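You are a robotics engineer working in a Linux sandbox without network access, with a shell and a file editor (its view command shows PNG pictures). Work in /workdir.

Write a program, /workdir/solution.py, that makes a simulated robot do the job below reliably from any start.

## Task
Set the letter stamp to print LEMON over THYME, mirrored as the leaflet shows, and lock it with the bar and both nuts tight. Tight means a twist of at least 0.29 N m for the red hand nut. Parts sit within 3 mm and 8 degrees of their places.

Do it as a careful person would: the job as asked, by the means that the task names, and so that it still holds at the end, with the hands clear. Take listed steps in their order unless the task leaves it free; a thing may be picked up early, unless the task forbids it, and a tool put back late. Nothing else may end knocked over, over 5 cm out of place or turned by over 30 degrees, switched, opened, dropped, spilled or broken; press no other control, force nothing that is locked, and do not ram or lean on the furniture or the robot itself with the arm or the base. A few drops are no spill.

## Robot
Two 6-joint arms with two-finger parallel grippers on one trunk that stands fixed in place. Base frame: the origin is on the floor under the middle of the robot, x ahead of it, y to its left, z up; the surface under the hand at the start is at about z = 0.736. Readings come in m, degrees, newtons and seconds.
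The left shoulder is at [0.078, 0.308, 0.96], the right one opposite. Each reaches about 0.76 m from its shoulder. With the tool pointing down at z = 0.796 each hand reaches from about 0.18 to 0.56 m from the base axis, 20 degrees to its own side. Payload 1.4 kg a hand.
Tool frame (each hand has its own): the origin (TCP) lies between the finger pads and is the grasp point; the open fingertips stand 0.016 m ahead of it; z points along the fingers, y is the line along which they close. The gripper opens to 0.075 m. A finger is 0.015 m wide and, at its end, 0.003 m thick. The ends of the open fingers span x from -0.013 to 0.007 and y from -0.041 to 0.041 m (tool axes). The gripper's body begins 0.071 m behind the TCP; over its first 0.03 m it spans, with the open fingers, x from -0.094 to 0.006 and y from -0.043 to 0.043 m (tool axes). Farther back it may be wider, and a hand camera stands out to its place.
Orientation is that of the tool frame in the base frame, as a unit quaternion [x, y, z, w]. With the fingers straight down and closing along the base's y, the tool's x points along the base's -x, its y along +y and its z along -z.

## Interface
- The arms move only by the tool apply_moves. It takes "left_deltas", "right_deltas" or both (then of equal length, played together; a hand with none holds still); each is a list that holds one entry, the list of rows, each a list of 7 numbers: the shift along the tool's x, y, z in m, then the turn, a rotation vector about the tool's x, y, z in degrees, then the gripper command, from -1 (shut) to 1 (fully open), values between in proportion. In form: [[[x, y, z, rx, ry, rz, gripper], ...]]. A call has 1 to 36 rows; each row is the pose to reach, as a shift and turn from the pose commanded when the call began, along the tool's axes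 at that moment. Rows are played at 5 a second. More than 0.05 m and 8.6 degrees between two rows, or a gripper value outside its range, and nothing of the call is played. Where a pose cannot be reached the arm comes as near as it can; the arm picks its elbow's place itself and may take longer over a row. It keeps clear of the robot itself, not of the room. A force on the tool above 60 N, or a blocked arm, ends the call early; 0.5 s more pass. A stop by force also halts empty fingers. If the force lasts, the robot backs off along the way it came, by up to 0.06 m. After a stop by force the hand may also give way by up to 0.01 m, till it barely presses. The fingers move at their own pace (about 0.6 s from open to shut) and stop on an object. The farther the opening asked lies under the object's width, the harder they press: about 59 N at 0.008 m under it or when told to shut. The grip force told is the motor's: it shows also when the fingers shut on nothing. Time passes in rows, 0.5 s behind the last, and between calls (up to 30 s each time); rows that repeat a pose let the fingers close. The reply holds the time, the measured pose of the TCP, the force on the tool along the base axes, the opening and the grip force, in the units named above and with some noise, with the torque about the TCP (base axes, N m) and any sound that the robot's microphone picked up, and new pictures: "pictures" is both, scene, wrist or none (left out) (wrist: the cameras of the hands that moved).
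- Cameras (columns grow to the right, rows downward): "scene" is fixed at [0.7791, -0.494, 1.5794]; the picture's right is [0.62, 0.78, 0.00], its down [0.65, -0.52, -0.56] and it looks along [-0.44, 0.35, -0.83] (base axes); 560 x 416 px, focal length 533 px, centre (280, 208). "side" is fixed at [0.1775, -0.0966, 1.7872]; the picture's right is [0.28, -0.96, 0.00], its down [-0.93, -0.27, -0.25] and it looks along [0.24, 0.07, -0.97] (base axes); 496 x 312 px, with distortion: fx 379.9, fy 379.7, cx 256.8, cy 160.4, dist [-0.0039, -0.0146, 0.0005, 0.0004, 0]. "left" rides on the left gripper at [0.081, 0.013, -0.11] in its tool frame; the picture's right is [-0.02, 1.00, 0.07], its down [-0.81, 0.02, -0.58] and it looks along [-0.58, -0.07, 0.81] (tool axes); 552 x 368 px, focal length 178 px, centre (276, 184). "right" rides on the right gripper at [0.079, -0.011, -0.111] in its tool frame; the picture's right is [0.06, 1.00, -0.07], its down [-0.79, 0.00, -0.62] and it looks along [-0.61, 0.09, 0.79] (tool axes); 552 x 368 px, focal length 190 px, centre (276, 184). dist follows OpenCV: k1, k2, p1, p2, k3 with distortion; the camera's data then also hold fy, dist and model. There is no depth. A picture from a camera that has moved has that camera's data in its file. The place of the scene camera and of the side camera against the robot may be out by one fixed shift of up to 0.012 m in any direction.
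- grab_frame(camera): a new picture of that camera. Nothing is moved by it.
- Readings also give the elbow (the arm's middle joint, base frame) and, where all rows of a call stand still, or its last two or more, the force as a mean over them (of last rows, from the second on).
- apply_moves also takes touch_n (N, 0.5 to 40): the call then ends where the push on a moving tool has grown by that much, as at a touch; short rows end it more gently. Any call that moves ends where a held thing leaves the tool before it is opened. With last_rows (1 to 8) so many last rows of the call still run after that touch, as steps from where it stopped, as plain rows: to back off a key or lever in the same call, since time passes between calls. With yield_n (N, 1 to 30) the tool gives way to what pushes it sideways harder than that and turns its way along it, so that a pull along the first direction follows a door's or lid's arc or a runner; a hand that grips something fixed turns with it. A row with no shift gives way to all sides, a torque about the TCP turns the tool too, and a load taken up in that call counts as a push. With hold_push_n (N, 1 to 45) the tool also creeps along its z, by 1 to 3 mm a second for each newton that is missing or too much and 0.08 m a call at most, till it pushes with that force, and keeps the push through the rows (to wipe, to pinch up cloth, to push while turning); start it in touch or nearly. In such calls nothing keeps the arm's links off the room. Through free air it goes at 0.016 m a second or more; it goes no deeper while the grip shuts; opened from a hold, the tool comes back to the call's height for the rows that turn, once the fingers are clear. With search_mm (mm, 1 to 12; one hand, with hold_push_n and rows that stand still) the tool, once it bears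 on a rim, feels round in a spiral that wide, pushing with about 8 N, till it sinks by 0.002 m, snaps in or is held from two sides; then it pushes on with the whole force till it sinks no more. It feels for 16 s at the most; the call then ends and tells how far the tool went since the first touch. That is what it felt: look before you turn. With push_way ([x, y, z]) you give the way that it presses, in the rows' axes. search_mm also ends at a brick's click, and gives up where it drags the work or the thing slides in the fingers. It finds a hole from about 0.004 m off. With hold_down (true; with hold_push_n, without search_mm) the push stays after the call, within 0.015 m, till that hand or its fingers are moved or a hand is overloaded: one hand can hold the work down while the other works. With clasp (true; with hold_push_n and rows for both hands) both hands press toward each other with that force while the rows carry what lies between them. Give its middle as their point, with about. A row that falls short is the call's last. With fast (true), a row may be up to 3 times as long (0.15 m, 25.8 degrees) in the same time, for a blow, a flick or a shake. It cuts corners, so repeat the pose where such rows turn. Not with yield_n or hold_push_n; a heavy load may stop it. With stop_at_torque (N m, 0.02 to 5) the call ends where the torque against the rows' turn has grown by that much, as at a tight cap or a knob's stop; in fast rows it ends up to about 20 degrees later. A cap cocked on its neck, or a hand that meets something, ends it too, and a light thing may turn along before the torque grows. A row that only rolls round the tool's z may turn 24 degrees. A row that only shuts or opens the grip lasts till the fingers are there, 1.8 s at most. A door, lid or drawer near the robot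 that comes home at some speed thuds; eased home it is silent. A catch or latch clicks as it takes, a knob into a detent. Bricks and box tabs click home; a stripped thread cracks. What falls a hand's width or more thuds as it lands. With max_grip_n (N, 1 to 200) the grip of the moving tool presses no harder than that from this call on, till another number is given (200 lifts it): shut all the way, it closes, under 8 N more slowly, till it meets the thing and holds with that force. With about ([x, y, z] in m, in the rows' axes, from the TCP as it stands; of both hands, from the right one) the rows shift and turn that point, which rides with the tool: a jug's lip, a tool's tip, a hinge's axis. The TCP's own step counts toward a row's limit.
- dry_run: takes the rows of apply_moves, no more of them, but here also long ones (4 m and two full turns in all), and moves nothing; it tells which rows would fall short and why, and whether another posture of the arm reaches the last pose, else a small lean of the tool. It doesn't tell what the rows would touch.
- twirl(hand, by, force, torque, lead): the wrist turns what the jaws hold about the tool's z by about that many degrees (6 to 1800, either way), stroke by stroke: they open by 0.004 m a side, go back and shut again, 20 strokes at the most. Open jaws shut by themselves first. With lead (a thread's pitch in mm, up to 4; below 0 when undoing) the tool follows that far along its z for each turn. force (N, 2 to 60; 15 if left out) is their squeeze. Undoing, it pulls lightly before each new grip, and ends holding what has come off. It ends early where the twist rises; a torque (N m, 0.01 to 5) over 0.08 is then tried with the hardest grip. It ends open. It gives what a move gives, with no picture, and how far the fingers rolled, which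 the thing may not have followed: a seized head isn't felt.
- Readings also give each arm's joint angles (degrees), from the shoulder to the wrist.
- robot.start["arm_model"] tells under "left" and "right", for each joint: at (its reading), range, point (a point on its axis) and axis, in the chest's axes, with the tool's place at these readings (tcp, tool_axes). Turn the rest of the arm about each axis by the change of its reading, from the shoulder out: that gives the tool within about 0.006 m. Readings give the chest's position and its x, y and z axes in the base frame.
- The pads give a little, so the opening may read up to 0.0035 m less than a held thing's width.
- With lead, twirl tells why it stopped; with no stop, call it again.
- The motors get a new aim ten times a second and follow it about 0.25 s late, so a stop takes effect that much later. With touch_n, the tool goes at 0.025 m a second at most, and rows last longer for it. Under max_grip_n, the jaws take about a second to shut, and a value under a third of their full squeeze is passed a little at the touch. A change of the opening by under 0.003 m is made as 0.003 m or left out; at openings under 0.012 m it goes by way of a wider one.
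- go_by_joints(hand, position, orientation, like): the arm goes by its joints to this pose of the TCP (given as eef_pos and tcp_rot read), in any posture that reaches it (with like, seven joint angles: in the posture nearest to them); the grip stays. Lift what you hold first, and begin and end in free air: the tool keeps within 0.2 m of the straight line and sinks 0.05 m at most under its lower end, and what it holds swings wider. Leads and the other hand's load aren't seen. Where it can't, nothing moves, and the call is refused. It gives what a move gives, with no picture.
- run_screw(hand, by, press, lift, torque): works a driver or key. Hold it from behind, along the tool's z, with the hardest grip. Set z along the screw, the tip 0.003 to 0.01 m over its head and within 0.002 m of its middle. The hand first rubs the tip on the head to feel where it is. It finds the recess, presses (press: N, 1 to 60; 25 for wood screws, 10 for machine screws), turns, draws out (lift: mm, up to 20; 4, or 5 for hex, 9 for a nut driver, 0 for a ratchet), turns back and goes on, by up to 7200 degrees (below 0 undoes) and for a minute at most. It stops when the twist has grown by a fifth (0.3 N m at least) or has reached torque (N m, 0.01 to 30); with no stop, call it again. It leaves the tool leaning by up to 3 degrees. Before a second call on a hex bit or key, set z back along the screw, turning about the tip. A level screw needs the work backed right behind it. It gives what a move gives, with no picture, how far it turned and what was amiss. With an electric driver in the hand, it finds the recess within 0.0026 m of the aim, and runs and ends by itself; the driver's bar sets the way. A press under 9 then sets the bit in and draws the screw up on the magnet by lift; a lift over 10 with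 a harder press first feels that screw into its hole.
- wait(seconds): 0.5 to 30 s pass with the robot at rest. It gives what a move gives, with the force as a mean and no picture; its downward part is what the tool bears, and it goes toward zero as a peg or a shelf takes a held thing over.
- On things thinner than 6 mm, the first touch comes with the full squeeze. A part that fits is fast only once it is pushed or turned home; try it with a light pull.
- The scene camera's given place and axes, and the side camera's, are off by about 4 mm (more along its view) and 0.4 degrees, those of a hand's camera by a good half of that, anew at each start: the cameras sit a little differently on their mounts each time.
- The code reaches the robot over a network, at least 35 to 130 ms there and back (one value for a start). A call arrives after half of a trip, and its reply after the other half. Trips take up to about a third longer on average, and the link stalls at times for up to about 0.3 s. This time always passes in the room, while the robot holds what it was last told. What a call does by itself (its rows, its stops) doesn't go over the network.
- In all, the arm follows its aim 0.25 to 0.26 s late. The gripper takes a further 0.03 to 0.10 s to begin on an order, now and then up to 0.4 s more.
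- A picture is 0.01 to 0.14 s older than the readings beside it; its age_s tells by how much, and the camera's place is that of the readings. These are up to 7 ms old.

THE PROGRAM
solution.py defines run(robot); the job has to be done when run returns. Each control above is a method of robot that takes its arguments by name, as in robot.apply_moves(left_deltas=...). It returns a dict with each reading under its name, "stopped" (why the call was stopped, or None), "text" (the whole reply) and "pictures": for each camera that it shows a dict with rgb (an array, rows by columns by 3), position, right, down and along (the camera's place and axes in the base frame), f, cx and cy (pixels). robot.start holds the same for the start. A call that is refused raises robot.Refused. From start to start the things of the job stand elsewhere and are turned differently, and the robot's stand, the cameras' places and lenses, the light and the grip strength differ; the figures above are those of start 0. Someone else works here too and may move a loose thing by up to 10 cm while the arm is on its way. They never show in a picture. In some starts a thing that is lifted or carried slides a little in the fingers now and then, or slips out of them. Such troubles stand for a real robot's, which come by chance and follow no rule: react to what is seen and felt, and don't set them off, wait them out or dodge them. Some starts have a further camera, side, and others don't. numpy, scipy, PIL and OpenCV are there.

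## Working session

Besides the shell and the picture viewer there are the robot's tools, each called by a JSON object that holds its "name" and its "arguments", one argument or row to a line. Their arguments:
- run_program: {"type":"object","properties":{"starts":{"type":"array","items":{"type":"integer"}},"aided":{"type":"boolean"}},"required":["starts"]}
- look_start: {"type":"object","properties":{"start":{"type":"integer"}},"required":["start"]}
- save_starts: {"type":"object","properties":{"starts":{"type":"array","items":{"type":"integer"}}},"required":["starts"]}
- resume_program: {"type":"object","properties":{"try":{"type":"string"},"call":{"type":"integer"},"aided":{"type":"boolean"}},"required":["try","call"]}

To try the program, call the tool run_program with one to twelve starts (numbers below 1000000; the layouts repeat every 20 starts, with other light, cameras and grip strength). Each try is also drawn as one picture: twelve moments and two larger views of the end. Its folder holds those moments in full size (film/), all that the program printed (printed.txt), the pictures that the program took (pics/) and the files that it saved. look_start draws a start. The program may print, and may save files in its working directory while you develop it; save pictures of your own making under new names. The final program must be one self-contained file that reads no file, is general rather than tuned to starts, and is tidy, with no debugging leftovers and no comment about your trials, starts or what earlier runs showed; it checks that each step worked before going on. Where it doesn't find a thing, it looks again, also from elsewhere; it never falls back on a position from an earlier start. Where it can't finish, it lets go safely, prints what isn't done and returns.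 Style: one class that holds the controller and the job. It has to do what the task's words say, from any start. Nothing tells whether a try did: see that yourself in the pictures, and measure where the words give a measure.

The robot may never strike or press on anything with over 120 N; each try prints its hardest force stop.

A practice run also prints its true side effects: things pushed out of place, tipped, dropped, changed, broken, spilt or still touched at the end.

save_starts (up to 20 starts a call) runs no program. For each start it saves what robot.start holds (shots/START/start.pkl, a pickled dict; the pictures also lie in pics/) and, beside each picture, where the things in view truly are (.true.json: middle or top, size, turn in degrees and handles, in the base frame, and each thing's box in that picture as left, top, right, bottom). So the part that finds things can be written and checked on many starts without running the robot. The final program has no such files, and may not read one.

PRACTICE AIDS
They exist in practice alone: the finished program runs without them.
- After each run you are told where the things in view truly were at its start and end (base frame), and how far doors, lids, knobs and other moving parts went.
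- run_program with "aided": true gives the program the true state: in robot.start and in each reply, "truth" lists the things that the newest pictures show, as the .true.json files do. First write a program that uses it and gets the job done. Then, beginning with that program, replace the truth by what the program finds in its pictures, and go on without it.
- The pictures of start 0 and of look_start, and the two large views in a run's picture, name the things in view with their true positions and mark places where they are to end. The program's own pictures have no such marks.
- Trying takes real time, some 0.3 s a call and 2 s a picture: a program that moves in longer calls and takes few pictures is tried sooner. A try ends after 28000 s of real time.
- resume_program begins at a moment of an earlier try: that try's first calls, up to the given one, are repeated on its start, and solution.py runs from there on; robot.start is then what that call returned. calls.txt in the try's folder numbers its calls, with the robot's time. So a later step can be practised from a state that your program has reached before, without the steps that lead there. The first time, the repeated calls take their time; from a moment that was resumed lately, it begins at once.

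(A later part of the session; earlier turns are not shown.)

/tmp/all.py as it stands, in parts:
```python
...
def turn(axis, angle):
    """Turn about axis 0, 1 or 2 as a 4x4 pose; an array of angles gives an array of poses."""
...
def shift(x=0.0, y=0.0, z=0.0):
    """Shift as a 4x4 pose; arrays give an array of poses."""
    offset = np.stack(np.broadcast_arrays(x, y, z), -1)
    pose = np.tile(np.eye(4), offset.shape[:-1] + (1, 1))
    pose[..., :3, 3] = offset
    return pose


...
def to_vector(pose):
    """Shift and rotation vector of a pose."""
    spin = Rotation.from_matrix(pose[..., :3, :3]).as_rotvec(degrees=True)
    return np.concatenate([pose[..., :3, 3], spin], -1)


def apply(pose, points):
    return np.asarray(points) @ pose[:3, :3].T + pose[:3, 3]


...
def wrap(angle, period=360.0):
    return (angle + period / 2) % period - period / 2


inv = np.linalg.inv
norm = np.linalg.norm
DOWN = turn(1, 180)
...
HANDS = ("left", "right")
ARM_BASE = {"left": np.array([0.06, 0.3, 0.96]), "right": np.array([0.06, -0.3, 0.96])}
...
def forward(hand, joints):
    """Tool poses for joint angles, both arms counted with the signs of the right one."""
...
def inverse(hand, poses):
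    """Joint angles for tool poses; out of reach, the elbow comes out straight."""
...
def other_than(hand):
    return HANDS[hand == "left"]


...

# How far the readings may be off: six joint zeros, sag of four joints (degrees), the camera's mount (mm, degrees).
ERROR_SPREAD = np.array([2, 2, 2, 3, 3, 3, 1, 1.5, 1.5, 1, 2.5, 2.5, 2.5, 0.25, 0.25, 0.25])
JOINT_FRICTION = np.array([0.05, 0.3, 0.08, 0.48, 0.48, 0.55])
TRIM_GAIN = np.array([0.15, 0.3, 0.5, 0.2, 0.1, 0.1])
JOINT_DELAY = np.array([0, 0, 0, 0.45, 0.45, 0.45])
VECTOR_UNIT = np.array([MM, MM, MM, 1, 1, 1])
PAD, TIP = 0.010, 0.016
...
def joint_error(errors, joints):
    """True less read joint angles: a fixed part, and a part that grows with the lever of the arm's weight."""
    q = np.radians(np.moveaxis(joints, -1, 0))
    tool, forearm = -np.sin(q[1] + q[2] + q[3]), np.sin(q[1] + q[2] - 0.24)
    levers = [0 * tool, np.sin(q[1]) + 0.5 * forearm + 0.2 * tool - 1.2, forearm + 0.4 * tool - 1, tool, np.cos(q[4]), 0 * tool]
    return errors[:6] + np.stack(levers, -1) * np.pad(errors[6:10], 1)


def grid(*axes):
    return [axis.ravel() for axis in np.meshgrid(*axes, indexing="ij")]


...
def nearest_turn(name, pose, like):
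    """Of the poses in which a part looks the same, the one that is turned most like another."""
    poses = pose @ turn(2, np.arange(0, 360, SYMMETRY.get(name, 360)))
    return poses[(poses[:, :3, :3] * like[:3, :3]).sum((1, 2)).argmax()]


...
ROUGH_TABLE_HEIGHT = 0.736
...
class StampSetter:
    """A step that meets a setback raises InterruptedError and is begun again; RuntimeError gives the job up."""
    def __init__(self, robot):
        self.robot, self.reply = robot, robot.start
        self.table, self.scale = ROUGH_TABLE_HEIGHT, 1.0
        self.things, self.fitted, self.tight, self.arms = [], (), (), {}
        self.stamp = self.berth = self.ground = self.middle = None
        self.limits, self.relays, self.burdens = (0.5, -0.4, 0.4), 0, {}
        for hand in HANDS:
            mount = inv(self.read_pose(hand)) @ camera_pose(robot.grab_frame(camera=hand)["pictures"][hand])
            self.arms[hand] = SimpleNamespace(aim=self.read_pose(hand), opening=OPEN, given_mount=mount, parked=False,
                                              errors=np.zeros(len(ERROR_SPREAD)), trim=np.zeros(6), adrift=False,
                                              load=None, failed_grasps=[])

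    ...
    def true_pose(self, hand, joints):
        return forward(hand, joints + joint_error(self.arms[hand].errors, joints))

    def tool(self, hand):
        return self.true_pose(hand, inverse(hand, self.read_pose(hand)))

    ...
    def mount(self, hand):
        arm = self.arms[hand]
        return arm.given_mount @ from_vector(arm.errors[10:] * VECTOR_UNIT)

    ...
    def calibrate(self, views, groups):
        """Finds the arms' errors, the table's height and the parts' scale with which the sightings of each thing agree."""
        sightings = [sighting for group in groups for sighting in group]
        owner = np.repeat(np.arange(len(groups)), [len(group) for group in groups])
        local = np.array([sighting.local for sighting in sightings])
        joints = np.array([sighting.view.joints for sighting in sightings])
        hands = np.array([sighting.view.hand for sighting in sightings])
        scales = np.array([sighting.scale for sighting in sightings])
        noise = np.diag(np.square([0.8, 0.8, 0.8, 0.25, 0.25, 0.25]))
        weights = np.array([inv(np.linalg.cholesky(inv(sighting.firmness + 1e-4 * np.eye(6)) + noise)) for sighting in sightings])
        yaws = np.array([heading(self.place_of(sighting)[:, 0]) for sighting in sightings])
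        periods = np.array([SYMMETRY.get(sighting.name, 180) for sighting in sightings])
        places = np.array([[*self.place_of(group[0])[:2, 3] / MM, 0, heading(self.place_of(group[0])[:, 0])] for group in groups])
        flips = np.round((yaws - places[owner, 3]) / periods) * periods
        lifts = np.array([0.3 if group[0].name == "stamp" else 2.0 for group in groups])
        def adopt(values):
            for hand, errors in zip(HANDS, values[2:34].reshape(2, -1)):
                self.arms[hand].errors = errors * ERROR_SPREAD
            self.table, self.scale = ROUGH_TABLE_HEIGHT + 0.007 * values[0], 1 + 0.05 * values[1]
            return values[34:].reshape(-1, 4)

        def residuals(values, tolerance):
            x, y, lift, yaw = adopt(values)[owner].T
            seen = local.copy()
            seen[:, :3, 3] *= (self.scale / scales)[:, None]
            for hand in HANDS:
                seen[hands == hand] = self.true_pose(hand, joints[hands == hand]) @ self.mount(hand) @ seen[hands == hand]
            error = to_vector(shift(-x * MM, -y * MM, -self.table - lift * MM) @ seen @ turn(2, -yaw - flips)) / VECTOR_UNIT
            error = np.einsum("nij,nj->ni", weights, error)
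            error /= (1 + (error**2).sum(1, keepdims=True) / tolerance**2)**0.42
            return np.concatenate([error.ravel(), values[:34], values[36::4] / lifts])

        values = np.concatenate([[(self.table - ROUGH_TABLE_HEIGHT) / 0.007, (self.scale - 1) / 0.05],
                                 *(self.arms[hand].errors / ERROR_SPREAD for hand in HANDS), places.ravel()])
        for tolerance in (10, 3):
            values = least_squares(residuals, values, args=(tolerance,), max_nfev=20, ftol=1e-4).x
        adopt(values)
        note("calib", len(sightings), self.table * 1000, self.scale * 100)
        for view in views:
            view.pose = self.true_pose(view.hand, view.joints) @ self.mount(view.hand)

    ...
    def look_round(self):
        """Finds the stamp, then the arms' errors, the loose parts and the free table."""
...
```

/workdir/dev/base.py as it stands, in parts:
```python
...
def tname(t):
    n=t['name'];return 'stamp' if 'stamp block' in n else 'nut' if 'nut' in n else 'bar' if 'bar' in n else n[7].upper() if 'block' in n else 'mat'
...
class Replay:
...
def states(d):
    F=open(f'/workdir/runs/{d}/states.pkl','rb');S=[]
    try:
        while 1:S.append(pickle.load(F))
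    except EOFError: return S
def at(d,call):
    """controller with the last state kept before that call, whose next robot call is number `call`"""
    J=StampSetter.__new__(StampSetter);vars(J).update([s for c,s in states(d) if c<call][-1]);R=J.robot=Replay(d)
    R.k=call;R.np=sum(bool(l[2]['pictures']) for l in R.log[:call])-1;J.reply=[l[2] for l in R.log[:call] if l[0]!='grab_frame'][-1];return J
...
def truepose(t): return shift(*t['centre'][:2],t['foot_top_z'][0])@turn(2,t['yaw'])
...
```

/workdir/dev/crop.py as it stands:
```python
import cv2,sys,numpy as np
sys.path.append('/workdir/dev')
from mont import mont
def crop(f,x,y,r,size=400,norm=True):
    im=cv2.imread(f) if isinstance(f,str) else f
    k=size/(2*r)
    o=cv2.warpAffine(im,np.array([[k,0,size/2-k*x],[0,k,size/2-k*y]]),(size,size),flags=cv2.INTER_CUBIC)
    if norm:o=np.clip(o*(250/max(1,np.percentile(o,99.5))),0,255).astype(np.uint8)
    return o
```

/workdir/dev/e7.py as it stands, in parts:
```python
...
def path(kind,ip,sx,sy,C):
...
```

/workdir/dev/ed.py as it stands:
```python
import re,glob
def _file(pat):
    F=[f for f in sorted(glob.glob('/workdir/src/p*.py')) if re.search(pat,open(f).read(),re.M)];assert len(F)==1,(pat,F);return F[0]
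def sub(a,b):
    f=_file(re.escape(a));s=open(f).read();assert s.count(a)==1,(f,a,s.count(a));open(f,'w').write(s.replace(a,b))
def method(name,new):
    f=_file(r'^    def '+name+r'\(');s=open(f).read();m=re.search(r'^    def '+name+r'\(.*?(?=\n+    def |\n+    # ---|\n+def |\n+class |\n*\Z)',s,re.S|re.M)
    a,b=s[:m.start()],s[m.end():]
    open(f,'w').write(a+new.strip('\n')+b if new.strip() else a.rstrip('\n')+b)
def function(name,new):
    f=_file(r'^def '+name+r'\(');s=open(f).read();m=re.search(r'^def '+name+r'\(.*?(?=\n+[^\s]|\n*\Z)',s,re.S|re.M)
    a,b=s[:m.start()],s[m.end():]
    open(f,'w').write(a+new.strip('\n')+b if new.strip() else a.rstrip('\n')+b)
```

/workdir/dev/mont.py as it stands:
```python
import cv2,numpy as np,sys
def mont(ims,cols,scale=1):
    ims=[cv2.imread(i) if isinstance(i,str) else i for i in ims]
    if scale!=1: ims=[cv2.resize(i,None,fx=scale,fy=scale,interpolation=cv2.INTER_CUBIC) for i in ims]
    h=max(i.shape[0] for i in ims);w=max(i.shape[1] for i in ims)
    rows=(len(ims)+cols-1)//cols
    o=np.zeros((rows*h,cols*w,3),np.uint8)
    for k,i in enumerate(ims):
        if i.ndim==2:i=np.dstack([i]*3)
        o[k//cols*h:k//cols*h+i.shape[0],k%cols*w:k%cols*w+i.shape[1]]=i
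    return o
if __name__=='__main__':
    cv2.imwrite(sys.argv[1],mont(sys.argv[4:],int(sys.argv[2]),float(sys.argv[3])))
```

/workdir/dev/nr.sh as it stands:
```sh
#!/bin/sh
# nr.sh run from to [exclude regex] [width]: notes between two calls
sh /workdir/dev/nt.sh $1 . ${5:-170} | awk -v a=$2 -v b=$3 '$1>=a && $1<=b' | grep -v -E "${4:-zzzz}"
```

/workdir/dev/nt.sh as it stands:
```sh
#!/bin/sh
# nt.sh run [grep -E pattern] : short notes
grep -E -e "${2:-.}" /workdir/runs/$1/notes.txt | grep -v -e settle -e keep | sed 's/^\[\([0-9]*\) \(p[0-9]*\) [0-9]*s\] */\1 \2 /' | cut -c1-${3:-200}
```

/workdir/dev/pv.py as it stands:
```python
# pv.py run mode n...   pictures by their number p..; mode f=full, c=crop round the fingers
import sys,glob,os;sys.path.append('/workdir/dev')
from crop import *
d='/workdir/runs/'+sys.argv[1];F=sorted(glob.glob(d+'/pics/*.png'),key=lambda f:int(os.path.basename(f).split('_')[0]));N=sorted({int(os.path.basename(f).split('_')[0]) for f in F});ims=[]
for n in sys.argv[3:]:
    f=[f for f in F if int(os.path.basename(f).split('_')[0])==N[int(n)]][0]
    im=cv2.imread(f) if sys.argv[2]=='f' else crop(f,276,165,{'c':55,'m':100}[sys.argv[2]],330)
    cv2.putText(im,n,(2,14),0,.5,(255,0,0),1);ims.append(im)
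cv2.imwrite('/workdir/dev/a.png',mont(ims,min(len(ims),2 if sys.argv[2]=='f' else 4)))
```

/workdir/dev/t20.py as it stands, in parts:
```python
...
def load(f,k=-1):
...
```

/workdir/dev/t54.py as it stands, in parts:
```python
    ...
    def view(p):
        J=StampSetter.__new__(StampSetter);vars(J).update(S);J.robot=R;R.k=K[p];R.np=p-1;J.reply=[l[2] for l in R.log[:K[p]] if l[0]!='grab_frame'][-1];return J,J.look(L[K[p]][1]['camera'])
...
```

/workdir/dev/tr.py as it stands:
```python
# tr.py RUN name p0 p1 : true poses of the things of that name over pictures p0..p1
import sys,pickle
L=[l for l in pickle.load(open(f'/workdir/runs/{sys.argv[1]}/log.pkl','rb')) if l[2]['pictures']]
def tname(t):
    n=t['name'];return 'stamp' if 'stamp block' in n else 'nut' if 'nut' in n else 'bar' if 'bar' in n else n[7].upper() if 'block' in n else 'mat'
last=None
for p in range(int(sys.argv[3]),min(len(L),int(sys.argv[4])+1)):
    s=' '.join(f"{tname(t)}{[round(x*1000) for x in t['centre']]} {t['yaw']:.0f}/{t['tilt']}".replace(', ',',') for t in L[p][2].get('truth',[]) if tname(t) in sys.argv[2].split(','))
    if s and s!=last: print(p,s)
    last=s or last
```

```bash
cd /workdir; cat dev/t65.out | wc -l; cat > dev/t67.py <<'E'
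# truth-based fit of the arm errors against the run's own calibration
exec(open('/workdir/dev/base.py').read())
noise=np.diag(np.square([0.8,0.8,0.8,0.25,0.25,0.4]))
ALL=[]
for f in sorted(glob.glob('/workdir/dev/cal/*.pkl')):
    d=os.path.basename(f)[:-4];D=[s for s in pickle.load(open(f,'rb')) if s['quality']>0.6]
    J=StampSetter.__new__(StampSetter);vars(J).update([s for c,s in states(d) if s['ground'] is not None][0])
    for hand in HANDS:
        S=[s for s in D if s['hand']==hand]
        if len(S)<12: continue
        est=J.arms[hand].errors.copy();Q=np.array([s['joints'] for s in S]);loc=np.array([s['local'] for s in S])
        W=np.array([inv(np.linalg.cholesky(inv(s['firmness']+1e-4*np.eye(6))+noise)) for s in S])
        seen=J.true_pose(hand,Q)@J.mount(hand)@loc;T=np.array([nearest_turn('stamp',truepose(s['t']),p) for s,p in zip(S,seen)])
        tool0=J.true_pose(hand,Q);ts=S[0]['t']['size'][0]/0.18
        def res(v,tol):
            J.arms[hand].errors=v[:16]*ERROR_SPREAD*1.5;l=loc.copy();l[:,:3,3]*=(ts+0.004*v[16])/S[0]['scale']
            e=np.einsum('nij,nj->ni',W,to_vector(shift(*-T[:,:3,3].T)@J.true_pose(hand,Q)@J.mount(hand)@l@inv(T)@shift(*T[:,:3,3].T))/VECTOR_UNIT)
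            return np.r_[(e/(1+(e**2).sum(1,keepdims=True)/tol**2)**0.42).ravel(),v]
        v=np.r_[est/ERROR_SPREAD/1.5,0]
        for tol in (10,3): v=least_squares(res,v,args=(tol,),max_nfev=20).x
        r=res(v,1e6)[:-17].reshape(-1,6);e=J.arms[hand].errors
        work=np.array([s['p']>36 for s in S])
        dz=((tool0[:,2,3]-J.table)-(J.true_pose(hand,Q)[:,2,3]-T[:,2,3]))[work]*1000
        ALL.append((e,est))
        print(d[-3:],hand[0],len(S),'res %.1f'%np.median(norm(r,axis=1)),'true',e[1:4].round(1),e[6:9].round(1),'est',est[1:4].round(1),est[6:9].round(1),'dz %.0f..%.0f'%tuple(np.percentile(dz,[10,90])) if len(dz) else '','scale %.3f'%(J.scale/ts))
A=np.array(ALL);print('rms true',np.sqrt((A[:,0]**2).mean(0)),'\nmean',A[:,0].mean(0),'\nrms err',np.sqrt(((A[:,0]-A[:,1])**2).mean(0)))
E
sleep 500; cat dev/t65.out | wc -l
```

```text
10
18
```

```bash
cd /workdir && sleep 100; cat dev/t65.out | wc -l; python dev/t67.py
```

```text
19
105 l 13 res 3.1 true [ 0.4  0.5 -0.2] [ 0.8 -0.  -0.9] est [-0.7  1.   0.7] [ 0.9  0.3 -1.5] dz -3..-0 scale 0.988
105 r 30 res 4.2 true [ 1.3 -2.5  3.3] [-0.3 -1.8 -0.1] est [-0.9  1.4  2.5] [ 1.6 -1.1 -0.5] dz -8..-5 scale 0.988
109 l 23 res 2.8 true [ 1.  -1.6  1.5] [-0.2 -1.1 -0.3] est [-0.4 -0.1  1.3] [-1.1 -0.3 -0.5] dz -5..0 scale 0.987
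109 r 37 res 3.8 true [ 1.7 -3.4  4.4] [ 0.2 -2.4  0.2] est [-1.2  1.1  2.7] [ 0.8 -3.  -0.4] dz -5..-3 scale 0.987
111 l 45 res 2.9 true [ 1.3 -2.8  3.6] [ 1.4 -2.7  0. ] est [0.  0.4 2. ] [ 1.1 -1.7 -0.8] dz -4..-4 scale 0.992
111 r 28 res 3.1 true [-1.6  2.1 -2.2] [ 1.1 -0.3 -2.8] est [-0.6 -0.3 -0.7] [ 0.7 -0.1 -1.6] dz 2..3 scale 0.992
114 l 26 res 4.6 true [-0.4  1.1 -1. ] [ 1.2 -3.6  0.8] est [-0.2  0.4 -0. ] [ 0.3 -2.7  0.5] dz -3..-1 scale 0.990
114 r 27 res 3.0 true [ 0.6 -0.5  0.3] [ 0.3 -2.4  0.7] est [-0.5  0.5  0.7] [ 0.3 -1.3 -0.6] dz -1..1 scale 0.990
116 l 35 res 3.9 true [-0.2  0.2  0.3] [ 1.  -1.9 -0.4] est [-0.   0.1  0.3] [ 1.3 -1.5 -0.5] dz -2..-0 scale 0.996
116 r 36 res 3.5 true [ 0.4 -1.7  1.8] [ 0.2 -2.  -0.5] est [-0.6  0.1  1.4] [ 1.6 -0.6 -1.4] dz -1..2 scale 0.996
117 l 15 res 3.5 true [ 1.5 -3.3  5.6] [ 0.6  0.7 -2.4] est [ 2.2 -3.   5.9] [ 0.7  0.4 -0.6] dz -5..-4 scale 1.007
117 r 36 res 3.9 true [-2.6  3.6 -2.9] [ 1.5 -0.7 -1.3] est [ 0.1 -0.5 -1.5] [-0.3 -1.5  0.6] dz -1..1 scale 1.007
118 l 25 res 3.2 true [ 0.3 -0.4  0.8] [ 0.9 -3.5  0.8] est [-1.4 -0.4  2. ] [ 1.8 -2.8 -0.5] dz -0..1 scale 0.990
118 r 33 res 2.7 true [ 0.6 -0.4  0.4] [ 0.2 -1.2 -0.1] est [-1.1 -0.2  2. ] [ 1.1 -1.3 -0.5] dz -1..0 scale 0.990
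119 l 29 res 3.9 true [ 0.5  0.3 -0.8] [ 1.2 -2.5  0.5] est [ 0.4  1.3 -2. ] [ 1.4 -1.4 -0.2] dz 0..3 scale 0.996
119 r 34 res 2.4 true [-0.  -0.4  0.3] [ 0.5 -1.1 -0.9] est [-0.2  1.1 -0.5] [ 0.5 -0.3 -2.5] dz -0..1 scale 0.996
100 l 28 res 5.9 true [ 1.8 -2.   2.6] [-0.7 -1.2 -0.3] est [-0.2  0.1  2.8] [ 1.6 -0.9 -0.4] dz -3..0 scale 0.997
100 r 38 res 3.3 true [ 1.2 -2.   1.9] [-0.4 -0.9 -0.8] est [-0.1 -0.5  2.2] [ 0.2 -0.6 -0.1] dz -6..-5 scale 0.997
101 l 29 res 4.3 true [ 2.1 -2.9  3. ] [-0.  -2.2 -0.3] est [-0.2 -1.1  3.9] [ 0.5 -2.5 -0.4] dz -1..3 scale 0.999
101 r 22 res 3.9 true [ 0.7 -1.7  1.7] [ 0.3 -2.3 -0. ] est [-0.7 -0.3  2.5] [ 0.4 -0.8 -0.5] dz -3..-2 scale 0.999
102 l 22 res 3.9 true [ 2.  -3.4  3.5] [ 0.2 -3.6  1. ] est [ 0.9 -3.1  4.7] [ 0.5 -1.7 -0.1] dz 1..3 scale 0.999
102 r 41 res 3.1 true [ 1.3 -2.7  3.5] [-0.3 -0.6 -0.7] est [-0.2 -0.9  3.2] [ 0.5 -0.7 -0.8] dz -2..-1 scale 0.999
103 l 26 res 4.7 true [ 1.5 -1.   1.5] [ 0.1 -1.9 -1.7] est [-1.4  0.3  4. ] [ 0.1  0.2 -1.4] dz -4..1 scale 0.989
103 r 27 res 2.8 true [-0.7  0.9 -1. ] [ 0.9 -1.2 -0.8] est [-1.9 -0.3  1.4] [ 1.3 -2.  -0.2] dz -7..-4 scale 0.989
104 l 17 res 4.0 true [-0.8  1.  -1.1] [ 1.2 -1.2 -1. ] est [-0.3 -0.6  0.4] [-0.4 -1.5 -0. ] dz -2..0 scale 0.994
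104 r 24 res 2.8 true [ 2.4 -3.6  3. ] [-0.8 -2.3  0.6] est [ 0.3 -1.2  3.1] [ 0.7 -0.5 -0.9] dz 1..3 scale 0.994
106 l 15 res 4.5 true [ 2.7 -4.1  3.1] [-1.  -1.9  0.1] est [ 0.  -0.3  2.3] [-0.3 -0.1 -0.5] dz -2..-0 scale 0.998
106 r 31 res 4.6 true [ 1.7 -2.8  3.1] [-0.  -1.6 -0.1] est [-0.5  0.7  2.3] [ 1.1 -1.5 -0.3] dz -4..-3 scale 0.998
107 l 30 res 3.0 true [-2.5  4.5 -4.4] [ 1.8 -1.4  0.1] est [-0.2 -1.1 -1.1] [-0.  -2.5  0.1] dz 4..6 scale 0.998
107 r 29 res 3.4 true [ 1.2 -1.9  1.6] [-0.3 -1.7  0.2] est [-0.2 -0.7  2.1] [-0.6 -1.2 -1.2] dz 3..5 scale 0.998
113 l 29 res 3.3 true [-0.  -0.3  0.3] [ 1.  -3.9  0.6] est [-0.8 -0.1  1.2] [-0.9 -1.5 -0.4] dz -7..0 scale 0.998
113 r 22 res 3.8 true [ 2.1 -3.2  3.2] [ 0.2 -2.4  0.4] est [-0.1 -1.2  3.4] [ 2.  -3.   0.1] dz -1..0 scale 0.998
211 l 25 res 3.5 true [ 1.2 -1.8  2.7] [ 0.1 -1.4 -0.1] est [0.1 0.8 1.5] [ 0.9 -1.  -1. ] dz -4..-3 scale 0.993
211 r 28 res 3.6 true [-1.8  2.1 -2. ] [ 1.6 -0.4 -1.8] est [-0.2 -0.6 -1. ] [ 0.4 -0.5 -0.9] dz -3..-2 scale 0.993
rms true [0.79 1.46 2.31 2.54 1.45 2.03 0.83 2.02 0.94 1.13 1.85 1.83 2.84 0.23 0.18 0.14] 
mean [ 0.09  0.61 -1.    1.22  0.11  0.73  0.42 -1.73 -0.33  0.34 -0.35 -0.2  -0.55  0.02 -0.03 -0.  ] 
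rms err [0.82 1.66 2.31 1.23 0.23 0.42 1.07 1.03 0.9  1.2  1.04 1.63 2.16 0.26 0.15 0.11]
```

```bash
cd /workdir && cat dev/t65.out | wc -l; cat >> dev/t67.py <<'E'
pickle.dump((KEYS,A),open('/workdir/dev/truefit.pk','wb'))
E
sed -i 's/^ALL=\[\]/ALL=[];KEYS=[]/; s/ALL.append((e,est))/ALL.append((e,est));KEYS.append((d,hand,np.median(T[:,2,3]),ts))/' dev/t67.py; sleep 120; python dev/t67.py | tail -9 | head -6; cat > dev/t68.py <<'E'
exec(open('/workdir/dev/base.py').read())
KEYS,A=pickle.load(open('/workdir/dev/truefit.pk','rb'))
for z in (0.8,0.88,0.96):
  for x in (0.25,0.32,0.39,0.46):
    row=[]
    for y in (0.3,0.1):
        E=[]
        for (d,h,*_),(e,_) in zip(KEYS,A):
            q=inverse(h,shift(x,y*np.sign(ARM_BASE[h][1]),z)@DOWN);E.append((forward(h,q+joint_error(e,q))-forward(h,q))[:3,3]*1000)
        row.append(f'y{y} mean {np.mean(E,0).round(1)} sd {np.std(E,0).round(1)}')
    print(z,x,*row)
print(np.corrcoef(A[:,0,:10].T).round(1))
E
python dev/t68.py; cat dev/t47.py
```

```text
20
214 l 19 res 4.0 true [ 0.3  0.6 -0.7] [-0.1 -1.4  0.4] est [-0.4 -0.   0.8] [-0.3 -1.2  0.3] dz -3..-1 scale 0.989
214 r 31 res 3.3 true [ 0.3 -0.6  0.7] [ 0.1 -2.4  0.4] est [-1.4  0.9  1.2] [-0.3 -1.4 -0.6] dz -6..-2 scale 0.989
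216 l 30 res 4.2 true [-0.4  0.8 -0.1] [ 0.9 -1.7  0.1] est [-0.   0.7 -0.3] [ 1.6 -2.1 -0.1] dz -5..-2 scale 0.992
216 r 21 res 3.3 true [ 1.  -1.5  1.2] [ 0.4 -2.3  0.5] est [-0.3  0.9  0.6] [ 1.  -0.2 -1.1] dz -1..0 scale 0.992
217 l 29 res 5.5 true [ 3.6 -5.6  6.9] [-0.5  0.8 -0.6] est [ 0.7 -1.1  5.1] [ 0.8  1.1 -1.7] dz 1..1 scale 1.000
217 r 31 res 4.0 true [-2.3  3.7 -3.2] [ 1.5 -0.3 -1.2] est [-0.1 -0.4 -1.2] [ 0.2 -0.9  0.9] dz -3..-1 scale 1.000
0.8 0.25 y0.3 mean [-2.6  0.3  1.1] sd [2.7 3.2 2.7] y0.1 mean [-0.1  1.1  0.3] sd [2.5 3.9 2.5]
0.8 0.32 y0.3 mean [-2.3  0.5  0.7] sd [2.5 3.4 2.5] y0.1 mean [-0.1  1.1  0.1] sd [2.1 4.1 2.6]
0.8 0.39 y0.3 mean [-2.   0.7  0.2] sd [2.1 3.8 2.5] y0.1 mean [-0.1  1.2 -0.3] sd [1.6 4.6 2.6]
0.8 0.46 y0.3 mean [-1.9  0.9 -0.3] sd [2.2 4.3 2.6] y0.1 mean [-0.5  1.3 -0.8] sd [1.7 5.5 2.6]
0.88 0.25 y0.3 mean [-0.5  0.3  2.7] sd [2.2 3.2 4.2] y0.1 mean [1.1 0.9 1.8] sd [2.2 2.9 3.1]
0.88 0.32 y0.3 mean [-0.7  0.5  2.1] sd [2.2 3.4 3.2] y0.1 mean [0.9 1.  1.3] sd [2.  3.5 2.8]
0.88 0.39 y0.3 mean [-0.9  0.7  1.3] sd [2.1 3.8 2.8] y0.1 mean [0.5 1.1 0.6] sd [1.7 4.4 2.7]
0.88 0.46 y0.3 mean [-1.3  0.9  0.5] sd [2.4 4.3 2.7] y0.1 mean [-0.4  1.2 -0.5] sd [2.2 5.7 2.7]
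0.96 0.25 y0.3 mean [-0.6  0.3  3.6] sd [2.3 3.2 4.9] y0.1 mean [1.1 0.8 2.5] sd [2.2 3.1 3.5]
0.96 0.32 y0.3 mean [-0.7  0.5  2.8] sd [2.4 3.4 3.7] y0.1 mean [0.8 0.9 1.8] sd [2.  3.8 3. ]
0.96 0.39 y0.3 mean [-1.   0.7  1.8] sd [2.4 3.8 3. ] y0.1 mean [0.2 1.  0.8] sd [1.9 4.8 2.7]
0.96 0.46 y0.3 mean [-1.8  0.9  0.4] sd [3.1 4.3 2.7] y0.1 mean [-1.6  1.2 -1.5] sd [4.1 6.6 2.7]
[[ 1.   0.1 -0.   0.1  0.7  0.2  0.   0.1 -0.3  0.1]
 [ 0.1  1.  -1.   0.9 -0.  -0.1 -0.8 -0.1  0.3 -0.5]
 [-0.  -1.   1.  -1.  -0.1  0.   0.8  0.1 -0.3  0.5]
 [ 0.1  0.9 -1.   1.   0.1  0.1 -0.7 -0.   0.2 -0.5]
 [ 0.7 -0.  -0.1  0.1  1.   0.2 -0.   0.1 -0.2  0. ]
 [ 0.2 -0.1  0.   0.1  0.2  1.   0.1 -0.  -0.1  0.3]
 [ 0.  -0.8  0.8 -0.7 -0.   0.1  1.  -0.  -0.2  0.4]
 [ 0.1 -0.1  0.1 -0.   0.1 -0.  -0.   1.  -0.8 -0.2]
 [-0.3  0.3 -0.3  0.2 -0.2 -0.1 -0.2 -0.8  1.   0.1]
 [ 0.1 -0.5  0.5 -0.5  0.   0.3  0.4 -0.2  0.1  1. ]]
# offline look_round on recorded runs
exec(open('/workdir/dev/base.py').read())
QUIET=True
for d in sys.argv[1:]:
    R=Replay(d);J=StampSetter(R);t0=time.process_time();J.look_round()
    T={}
    for l in R.log[:R.k]:
        for t in l[2].get('truth') or []:
            if tname(t)!='mat': T[t['name'],tuple(t['centre'])]=t
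    T=list(T.values());s=[t for t in T if tname(t)=='stamp'][0];off=J.middle_of(J.stamp)-s['centre'];o=[];seen=set()
    for th in J.things[1:]:
        c=J.middle_of(th)-off;t=min(T,key=lambda t:norm(c[:2]-t['centre'][:2]));near=norm(c[:2]-t['centre'][:2])<.02
        good=near and (tname(t)==th.name and abs(wrap(heading(th.pose[:,0])-t['yaw'],SYMMETRY.get(th.name,360)))<15)
        if near: seen.add(id(t))
        if near or th.trust:
            if not good or th.trust<.6: o.append(f"{th.name}:{th.trust:.2f}"+('' if good else f'({tname(t)})' if near else '(F)'))
    print(d,len(J.things),*o,'MISSED',[tname(t) for t in T if id(t) not in seen and t is not s],round(time.process_time()-t0))
```

```bash
cd /workdir && cat > dev/t69.py <<'E'
# caches the survey's sightings (as handed to the last calibrate) -> dev/cal/RUN.sg
exec(open('/workdir/dev/base.py').read())
QUIET=True
for d in sys.argv[1:]:
    R=Replay(d);J=StampSetter(R);C=[];cal=J.calibrate
    def spyc(views,groups):
        C.append([[SimpleNamespace(name=s.name,local=s.local,scale=s.scale,firmness=s.firmness,quality=s.quality,view=SimpleNamespace(hand=s.view.hand,joints=s.view.joints,pose=s.view.pose)) for s in g] for g in groups])
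        if len(C)==3: raise End
        cal(views,groups)
    J.calibrate=spyc
    try: J.look_round()
    except End as e: print(d,len(C),e,flush=True)
    pickle.dump((C,J.arms),open(f'/workdir/dev/cal/{d}.sg','wb'))
E
R=$(ls runs | grep -E '^04[23]'); python dev/t69.py $(echo "$R" | head -10) > /tmp/a.out 2>&1 & python dev/t69.py $(echo "$R" | tail -10) > /tmp/b.out 2>&1; wait; cat /tmp/a.out /tmp/b.out | tr '\n' ';'
```

```text
042_start105 3 ;042_start109 3 ;042_start111 3 ;042_start114 3 ;042_start116 3 ;042_start117 3 ;042_start118 3 ;042_start119 3 ;043_start100 3 ;043_start101 3 ;043_start102 3 ;043_start103 3 ;043_start104 3 ;043_start106 3 ;043_start107 3 ;043_start113 3 ;043_start211 3 ;043_start214 3 ;043_start216 3 ;043_start217 3 ;
```

```bash
cd /workdir && cat > /tmp/e1.py <<'E'
exec(open('/workdir/dev/ed.py').read())
sub('''# How far the readings may be off: six joint zeros, sag of four joints (degrees), the camera's mount (mm, degrees).
ERROR_SPREAD = np.array([2, 2, 2, 3, 3, 3, 1, 1.5, 1.5, 1, 2.5, 2.5, 2.5, 0.25, 0.25, 0.25])
''','''# How far the readings may be off: six joint zeros, sag of four joints (degrees), the camera's mount (mm, degrees).
# Together they turn the tool by degrees, but shift it by no more than some millimetres.
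USUAL_ERRORS = np.array([0, 0, 0, 0, 0, 0, 0.5, -1.7, -0.4, 0.3, 0, 0, 0, 0, 0, 0])
ERROR_SPREAD = np.array([2, 3, 4, 4, 3, 3, 0.8, 1, 1, 1, 2.5, 2.5, 2.5, 0.25, 0.25, 0.25])
TOOL_SHIFT = np.array([0.004, 0.006, 0.004])
''')
sub("self.arms[hand].errors = errors * ERROR_SPREAD","self.arms[hand].errors = USUAL_ERRORS + errors * ERROR_SPREAD")
sub("*(self.arms[hand].errors / ERROR_SPREAD for hand in HANDS), places.ravel()])","*((self.arms[hand].errors - USUAL_ERRORS) / ERROR_SPREAD for hand in HANDS), places.ravel()])")
sub("errors=np.zeros(len(ERROR_SPREAD)), trim","errors=USUAL_ERRORS, trim")
sub('''            return np.concatenate([error.ravel(), values[:34], values[36::4] / lifts])
''','''            shifts = [(self.true_pose(hand, postures) - forward(hand, postures))[:, :3, 3] / TOOL_SHIFT for hand in HANDS]
            return np.concatenate([error.ravel(), np.ravel(shifts), values[:34], values[36::4] / lifts])
''')
sub('''for group in groups])

        def adopt''','''for group in groups])
        postures = inverse("left", shift([0.32, 0.46], 0.2, 0.8) @ DOWN)

        def adopt''')
E
python /tmp/e1.py; cat > dev/t70.py <<'E'
# calibration variants against the truth-based fits
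exec(open('/workdir/dev/base.py').read())
QUIET=True
KEYS,A=pickle.load(open('/workdir/dev/truefit.pk','rb'))
U0,S0=USUAL_ERRORS.copy(),ERROR_SPREAD.copy()
def score(name):
    out=[]
    for d in sorted({k[0] for k in KEYS}):
        C,arms=pickle.load(open(f'/workdir/dev/cal/{d}.sg','rb'))
        J=StampSetter.__new__(StampSetter);J.arms=arms;J.table,J.scale=ROUGH_TABLE_HEIGHT,1.0
        for a in arms.values(): a.errors=USUAL_ERRORS
        for g in (C[0],C[2]): J.calibrate([],g)
        D=pickle.load(open(f'/workdir/dev/cal/{d}.pkl','rb'))
        for (dd,h,tz,ts),(e,_) in zip(KEYS,A):
            if dd!=d: continue
            Q=np.array([s['joints'] for s in D if s['hand']==h and s['p']>36])
            a,b=J.true_pose(h,Q),forward(h,Q+joint_error(e,Q));dp=(a-b)[:,:3,3]*1000
            dz=dp[:,2]-(J.table-tz)*1000
            out.append([dz.mean(),dz.std(),norm(dp[:,:2].mean(0)),norm(dp[:,:2].std(0)),np.degrees(norm(a[:,2,:3]-b[:,2,:3],axis=1)).mean(),J.arms[h].errors[2]-e[2],(J.scale/ts-1)*100])
    out=np.array(out);print(name,'mean',out.mean(0),'sd',out.std(0)[[0,5,6]],'max',abs(out).max(0).round(1),flush=True)
print('dz, dz sd, xy, xy sd, tilt, elbow, scale%')
USUAL_ERRORS=0*U0;ERROR_SPREAD=np.array([2, 2, 2, 3, 3, 3, 1, 1.5, 1.5, 1, 2.5, 2.5, 2.5, 0.25, 0.25, 0.25]);TOOL_SHIFT=np.ones(3);score('old')
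USUAL_ERRORS=U0;ERROR_SPREAD=S0
for t in (0.006,0.004,0.0025):
    TOOL_SHIFT=np.array([t,1.5*t,t]);score(t)
E
python dev/t70.py
```

```text
dz, dz sd, xy, xy sd, tilt, elbow, scale%
old mean [-1.2   0.92  8.55  2.38  0.43  0.77 -0.54] sd [2.51 2.26 0.49] max [ 6.3  2.5 16.1  6.4  1.1  5.6  1.3]
0.006 mean [-0.63  0.75  7.19  1.95  0.41  0.46 -0.47] sd [2.42 1.85 0.46] max [ 5.5  1.8 12.1  4.3  1.1  5.1  1. ]
0.004 mean [-0.44  0.7   6.14  1.68  0.41  0.27 -0.39] sd [2.33 1.59 0.43] max [ 4.8  1.7 10.3  3.7  1.1  4.7  0.9]
0.0025 mean [-0.18  0.63  4.58  1.35  0.4  -0.04 -0.29] sd [2.21 1.23 0.41] max [4.7 1.4 7.8 3.2 1.  4.  0.8]
```

```bash
cd /workdir && sed -i '/^USUAL_ERRORS=0/,$d' dev/t70.py && cat >> dev/t70.py <<'E'
for t,k in ((0.0015,1.5),(0.001,1.5),(0.001,1),(0.0006,1.5)):
    TOOL_SHIFT=np.array([t,k*t,t]);score((t,k))
TOOL_SHIFT=np.array([0.001,0.0015,0.001])
ERROR_SPREAD=np.array([1, 3, 4, 4, 3, 3, 0.5, 0.7, 0.6, 0.6, 2, 2, 2, 0.2, 0.2, 0.2]);score('tight')
ERROR_SPREAD=np.array([1, 3, 4, 4, 3, 3, 0.3, 0.4, 0.3, 0.3, 1.5, 1.5, 1.5, 0.15, 0.15, 0.15]);score('tighter')
E
python dev/t70.py
```

```text
dz, dz sd, xy, xy sd, tilt, elbow, scale%
(0.0015, 1.5) mean [-0.03  0.55  2.99  1.15  0.39 -0.41 -0.21] sd [2.16 0.93 0.45] max [4.6 1.3 6.  2.9 0.9 3.1 0.8]
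(0.001, 1.5) mean [-0.19  0.52  2.33  1.13  0.41 -0.63 -0.21] sd [2.22 0.85 0.49] max [5.5 1.3 5.3 2.6 0.9 2.8 1. ]
(0.001, 1) mean [-0.79  0.52  2.67  1.19  0.45 -0.61 -0.34] sd [2.24 0.88 0.49] max [5.  1.3 5.9 2.6 1.  2.9 1.1]
(0.0006, 1.5) mean [-0.88  0.53  2.66  1.24  0.48 -0.84 -0.34] sd [2.46 0.82 0.53] max [5.8 1.4 6.6 2.5 1.3 2.6 1.2]
tight mean [-0.03  0.48  2.32  1.1   0.4  -0.63 -0.21] sd [2.2  0.84 0.47] max [5.3 1.  5.3 2.7 0.9 2.7 0.9]
tighter mean [ 0.13  0.56  2.32  1.08  0.39 -0.62 -0.21] sd [2.23 0.84 0.44] max [5.4 1.2 5.3 2.8 0.9 2.6 0.8]
```

```bash
cd /workdir && cat > /tmp/e2.py <<'E'
exec(open('/workdir/dev/ed.py').read())
sub("ERROR_SPREAD = np.array([2, 3, 4, 4, 3, 3, 0.8, 1, 1, 1, 2.5, 2.5, 2.5, 0.25, 0.25, 0.25])","ERROR_SPREAD = np.array([1, 3, 4, 4, 3, 3, 0.5, 0.7, 0.6, 0.6, 2, 2, 2, 0.2, 0.2, 0.2])")
sub("TOOL_SHIFT = np.array([0.004, 0.006, 0.004])","TOOL_SHIFT = np.array([0.0025, 0.004, 0.0025])")
sub('postures = inverse("left", shift([0.32, 0.46], 0.2, 0.8) @ DOWN)','postures = inverse("left", shift(*grid((0.3, 0.35, 0.4, 0.45), (0.1, 0.3)), 0.8) @ DOWN)')
E
python /tmp/e2.py; sed -i '/^for t,k in/,$d' dev/t70.py; echo "score('now')" >> dev/t70.py; python dev/t70.py; python dev/tr.py 043_start214 stamp 180 225 | tail -12 | tr '\n' ';'; sh dev/nr.sh 043_start214 825 850 'zzz' 130; python dev/pv.py 043_start214 f $(grep -E '^\[(7[2-9]|8[0-4]).* stroke' runs/043_start214/notes.txt | sed 's/^\[[0-9]* p\([0-9]*\).*/\1/' | sed -n '2p;$p') $(grep TIGHT runs/043_start214/notes.txt | head -1| sed 's/^\[[0-9]* p\([0-9]*\).*/\1/')
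```

```text
dz, dz sd, xy, xy sd, tilt, elbow, scale%
now mean [ 0.06  0.52  2.67  1.1   0.39 -0.49 -0.2 ] sd [2.16 0.88 0.45] max [4.8 1.2 5.6 2.9 1.  2.9 0.8]
199 stamp[427,-69,759] -79/0;200 stamp[427,-70,759] -80/0;201 stamp[428,-70,759] -80/0;202 stamp[428,-69,759] -80/1;203 stamp[428,-70,759] -80/1;204 stamp[427,-70,759] -80/1;206 stamp[427,-70,759] -79/0;207 stamp[428,-70,759] -79/0;208 stamp[428,-70,759] -80/0;211 stamp[390,-80,759] -106/0;222 stamp[396,-77,759] -105/0;224 stamp[396,-76,759] -105/0;825 p209 stroke False 90 -0.01 23 [6.4 -5 5.3] true [0.1, 0.2, 0.2] yaw -80 tilt 0[(-80.0, 0)][]
833 p210 stroke True 8.96 0 22.7 [-5 5.6 -0.8] true [-0.7, 1.3, -0.8] yaw -179 tilt 0[(-80.0, 0)][]
834 p210 step 12.96 0.25 [9.4 -5.7 5.8] [-0.7 -0.7 0.5]
835 p210 step 16.96 0.19 [-6.6 7.5 4.1] [-1.2 0.7 -0.3]
836 p210 step 20.96 0.22 [2.9 -4.2 4.1] [-0.5 -0.6 0.4]
837 p210 step 24.96 0.29 [8.5 -7.7 6.9] [-0.9 0 0.3]
838 p210 step 28.96 0.24 [7.9 -8.1 6.8] [-1.9 -1.1 0.5]
839 p210 step 32.96 0.32 [-8.9 7.1 4.2] [-0.6 -0.3 0.3]
840 p210 step 36.96 0.25 [6.7 -8 6.7] [-1.6 0.2 1]
841 p210 step 40.96 0.3 [6 -9.4 6.9] [-0.7 -0.6 0.1]
842 p210 step 44.96 0.32 [6.1 -8.5 7.7] [-0.3 -0.3 -0.4]
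843 p210 step 48.96 0.46 [5.5 -8.3 7.6] [-1.2 0.3 0.4]
848 p211 TIGHT 0.46 true [-0.3, -0.3, -0.8] yaw 173 tilt 0[(-106.0, 0)][]
```

View /workdir/dev/a.png

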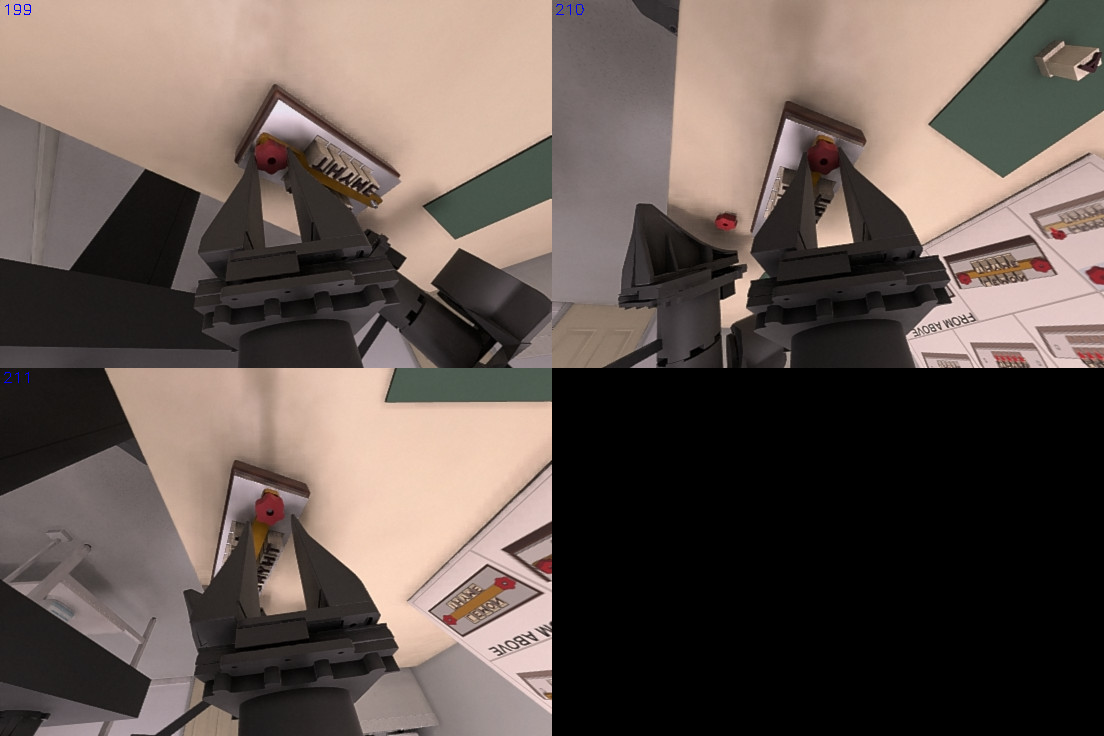

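```bash
cd /workdir && cat > dev/t71.py <<'E'
# the bracing hand against the true stamp during each tightening
exec(open('/workdir/dev/base.py').read())
import re
for d in sorted(glob.glob('/workdir/runs/'+sys.argv[1])):
    L=pickle.load(open(d+'/log.pkl','rb'));N=open(d+'/notes.txt').read().split('\n')
    C=lambda w:[int(l[1:].split()[0]) for l in N if w in l]
    for k1 in C('TIGHT'):
        kk=max(k for k in C('keep') if k<k1-3);k0=min(k for k in C('stroke') if k>kk)
        h=[hh for hh in HANDS if hh+'_deltas' in L[k0-2][1]][0];b=other_than(h);J=at(os.path.basename(d),k0)
        O=[l[2] for l in L[k0-3:k1] if b+'_eef_pos' in l[2] and l[0]!='grab_frame'];P=np.array([o[b+'_eef_pos'] for o in O]);F=np.array([o[b+'_ft_force'] for o in O])
        T=[t for l in L[k0-5:k1+1] for t in l[2].get('truth') or [] if tname(t)=='stamp' and l[2]['pictures']]
        J.reply=O[0];S=truepose(T[0])
        if apply(inv(S),J.tool(h)[:3,3])[0]<0: S=S@turn(2,180)
        tip=inv(S)@J.tool(b)@shift(z=TIP)
        print(d[-3:],b[0],'tip',(tip[:3,3]*1000).round(0),'z',tip[:3,2].round(1),'moved %.0f'%(1000*norm(P-P[0],axis=1).max()),'dF %.0f'%norm(F-F[0],axis=1).max(),'turn',wrap(T[-2]['yaw']-T[0]['yaw']),wrap(T[-1]['yaw']-T[0]['yaw']),'steps',sum(k0<=k<=k1 for k in C(' step ')))
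E
python dev/t71.py '043*'
```

```text
100 l tip [-73.  39.  22.] z [ 0.5 -0.  -0.9] moved 2 dF 6 turn -1.0 -3.0 steps 5
101 l tip [-74.  36.  22.] z [ 0.3 -0.3 -0.9] moved 8 dF 5 turn -3.0 -3.0 steps 2
101 r tip [-67.  59.  21.] z [ 0.3 -0.3 -0.9] moved 1 dF 6 turn -2.0 -1.0 steps 6
102 l tip [-67.  54.  19.] z [ 0.5  0.4 -0.8] moved 11 dF 6 turn -5.0 -6.0 steps 7
102 r tip [-75.  52.  18.] z [ 0.3 -0.3 -0.9] moved 7 dF 4 turn -2.0 -2.0 steps 2
103 r tip [-65.  56.  32.] z [ 0.2 -0.3 -0.9] moved 4 dF 6 turn -5.0 -4.0 steps 2
103 l tip [-77.  43.  33.] z [ 0.5  0.  -0.9] moved 4 dF 10 turn -2.0 -2.0 steps 2
104 r tip [-79.  74.  17.] z [ 0.3  0.  -1. ] moved 14 dF 4 turn -7.0 -10.0 steps 2
104 l tip [-67.  46.  18.] z [ 0.3  0.  -1. ] moved 2 dF 4 turn -2.0 -3.0 steps 3
106 l tip [-78.  39.  18.] z [ 0.3 -0.  -1. ] moved 24 dF 9 turn -8.0 -8.0 steps 6
106 l tip [-71.  53.  19.] z [ 0.3  0.  -1. ] moved 10 dF 13 turn -9.0 -11.0 steps 4
107 r tip [-79.  53.  16.] z [ 0.2 -0.3 -0.9] moved 2 dF 2 turn 1.0 -1.0 steps 3
107 l tip [-61.  48.  15.] z [ 0.5 -0.  -0.9] moved 2 dF 11 turn -1.0 -1.0 steps 3
113 l tip [-73.  41.  22.] z [ 0.3 -0.  -1. ] moved 8 dF 3 turn -2.0 -4.0 steps 5
113 r tip [-78.  73.  20.] z [ 0.3  0.  -1. ] moved 15 dF 5 turn -6.0 -8.0 steps 2
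211 l tip [-77.  47.  16.] z [ 0.5  0.  -0.9] moved 2 dF 3 turn -1.0 -3.0 steps 6
211 r tip [-61.  59.  12.] z [ 0.5  0.  -0.9] moved 4 dF 4 turn 0.0 -2.0 steps 6
214 r tip [-69. 152.  23.] z [ 0.5  0.3 -0.8] moved 0 dF 4 turn 0.0 -26.0 steps 10
214 l tip [-57.  42.  24.] z [ 0.5  0.  -0.9] moved 2 dF 7 turn 0.0 -1.0 steps 4
216 l tip [-67.  42.  13.] z [ 0.5 -0.  -0.9] moved 9 dF 8 turn -5.0 -7.0 steps 4
216 r tip [-69.  59.  13.] z [ 0.2 -0.3 -0.9] moved 8 dF 6 turn -3.0 -4.0 steps 2
```

```bash
cd /workdir && sh dev/nr.sh 043_start214 715 735 'zzz' 130; python - <<'E'
import pickle
L=pickle.load(open('/workdir/runs/043_start214/log.pkl','rb'))
for k in range(717,742):
    n,kw,o=L[k]
    if n!='grab_frame': print(k,list(kw)[0][:1],o['right_eef_pos'],o['left_eef_pos'])
E
```

```text
716 p193 stamp [0.58 0.58] 1 [-0.05 0.06 4.1 0.69 0.67 -0.02]
716 p193 red [2.3 2.3 2.3 2.3 2.3 2.3] 1
716 p193 FITTED [nut 72 0 40] true [0.1, 0.2, 5.2] yaw -89 tilt 0
717 p194 stamp [0.58 0.58] 1 [0 -0 4.2 0.67 0.66 -0.01]
717 p194 red [2.3 2.3 2.3 2.3 2.3 2.3] 1
720 p195 stamp [0.59 0.59] 1 [0.88 -0.65 2.2 -0.13 -0.74 0.49]
724 p196 stamp [0.64 0.64] 0.77 [-0.08 1.1 2.7 0.31 0.27 -0.3]
727 p196 touch 0.84 pressed -0.16 [8.6 -8.1 5.7]
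728 p196 touch 1.2 pressed 5.2 [6.9 -6.1 10.5]
732 p197 stamp [0.67 0.67] 0.67 [-0.07 -0.45 3 1.1 0.15 -0.13]
718 l [0.2896, -0.3474, 0.9482] [0.284, 0.3494, 0.9497]
719 r [0.4391, -0.0328, 0.8382] [0.2841, 0.3494, 0.9497]
721 r [0.2862, -0.1727, 0.8285] [0.2842, 0.3493, 0.9497]
722 r [0.3011, -0.1681, 0.7653] [0.2841, 0.3493, 0.9497]
723 l [0.3005, -0.168, 0.7657] [0.4123, -0.0089, 0.8308]
725 l [0.3005, -0.168, 0.7657] [0.4121, -0.0082, 0.8313]
726 l [0.3006, -0.168, 0.7657] [0.4124, -0.0079, 0.8236]
727 l [0.3005, -0.168, 0.7657] [0.4116, -0.005, 0.8103]
728 l [0.3006, -0.168, 0.7657] [0.4107, -0.0052, 0.8096]
729 l [0.3005, -0.168, 0.7657] [0.4118, -0.0065, 0.8235]
730 l [0.3006, -0.168, 0.7657] [0.4113, -0.0053, 0.8229]
731 l [0.3005, -0.168, 0.7657] [0.4113, -0.0051, 0.8225]
733 l [0.3006, -0.168, 0.7657] [0.4148, -0.0046, 0.8222]
734 l [0.3005, -0.168, 0.7657] [0.4143, -0.0062, 0.8012]
735 l [0.3005, -0.168, 0.7657] [0.4145, -0.0061, 0.8017]
736 l [0.3005, -0.168, 0.7657] [0.4128, -0.0049, 0.8035]
738 l [0.3005, -0.168, 0.7657] [0.4128, -0.0046, 0.8038]
739 l [0.3005, -0.168, 0.7657] [0.4132, -0.0043, 0.8039]
740 l [0.3005, -0.168, 0.7657] [0.4139, -0.0042, 0.8249]
741 l [0.3005, -0.168, 0.7657] [0.416, -0.0049, 0.8229]
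```

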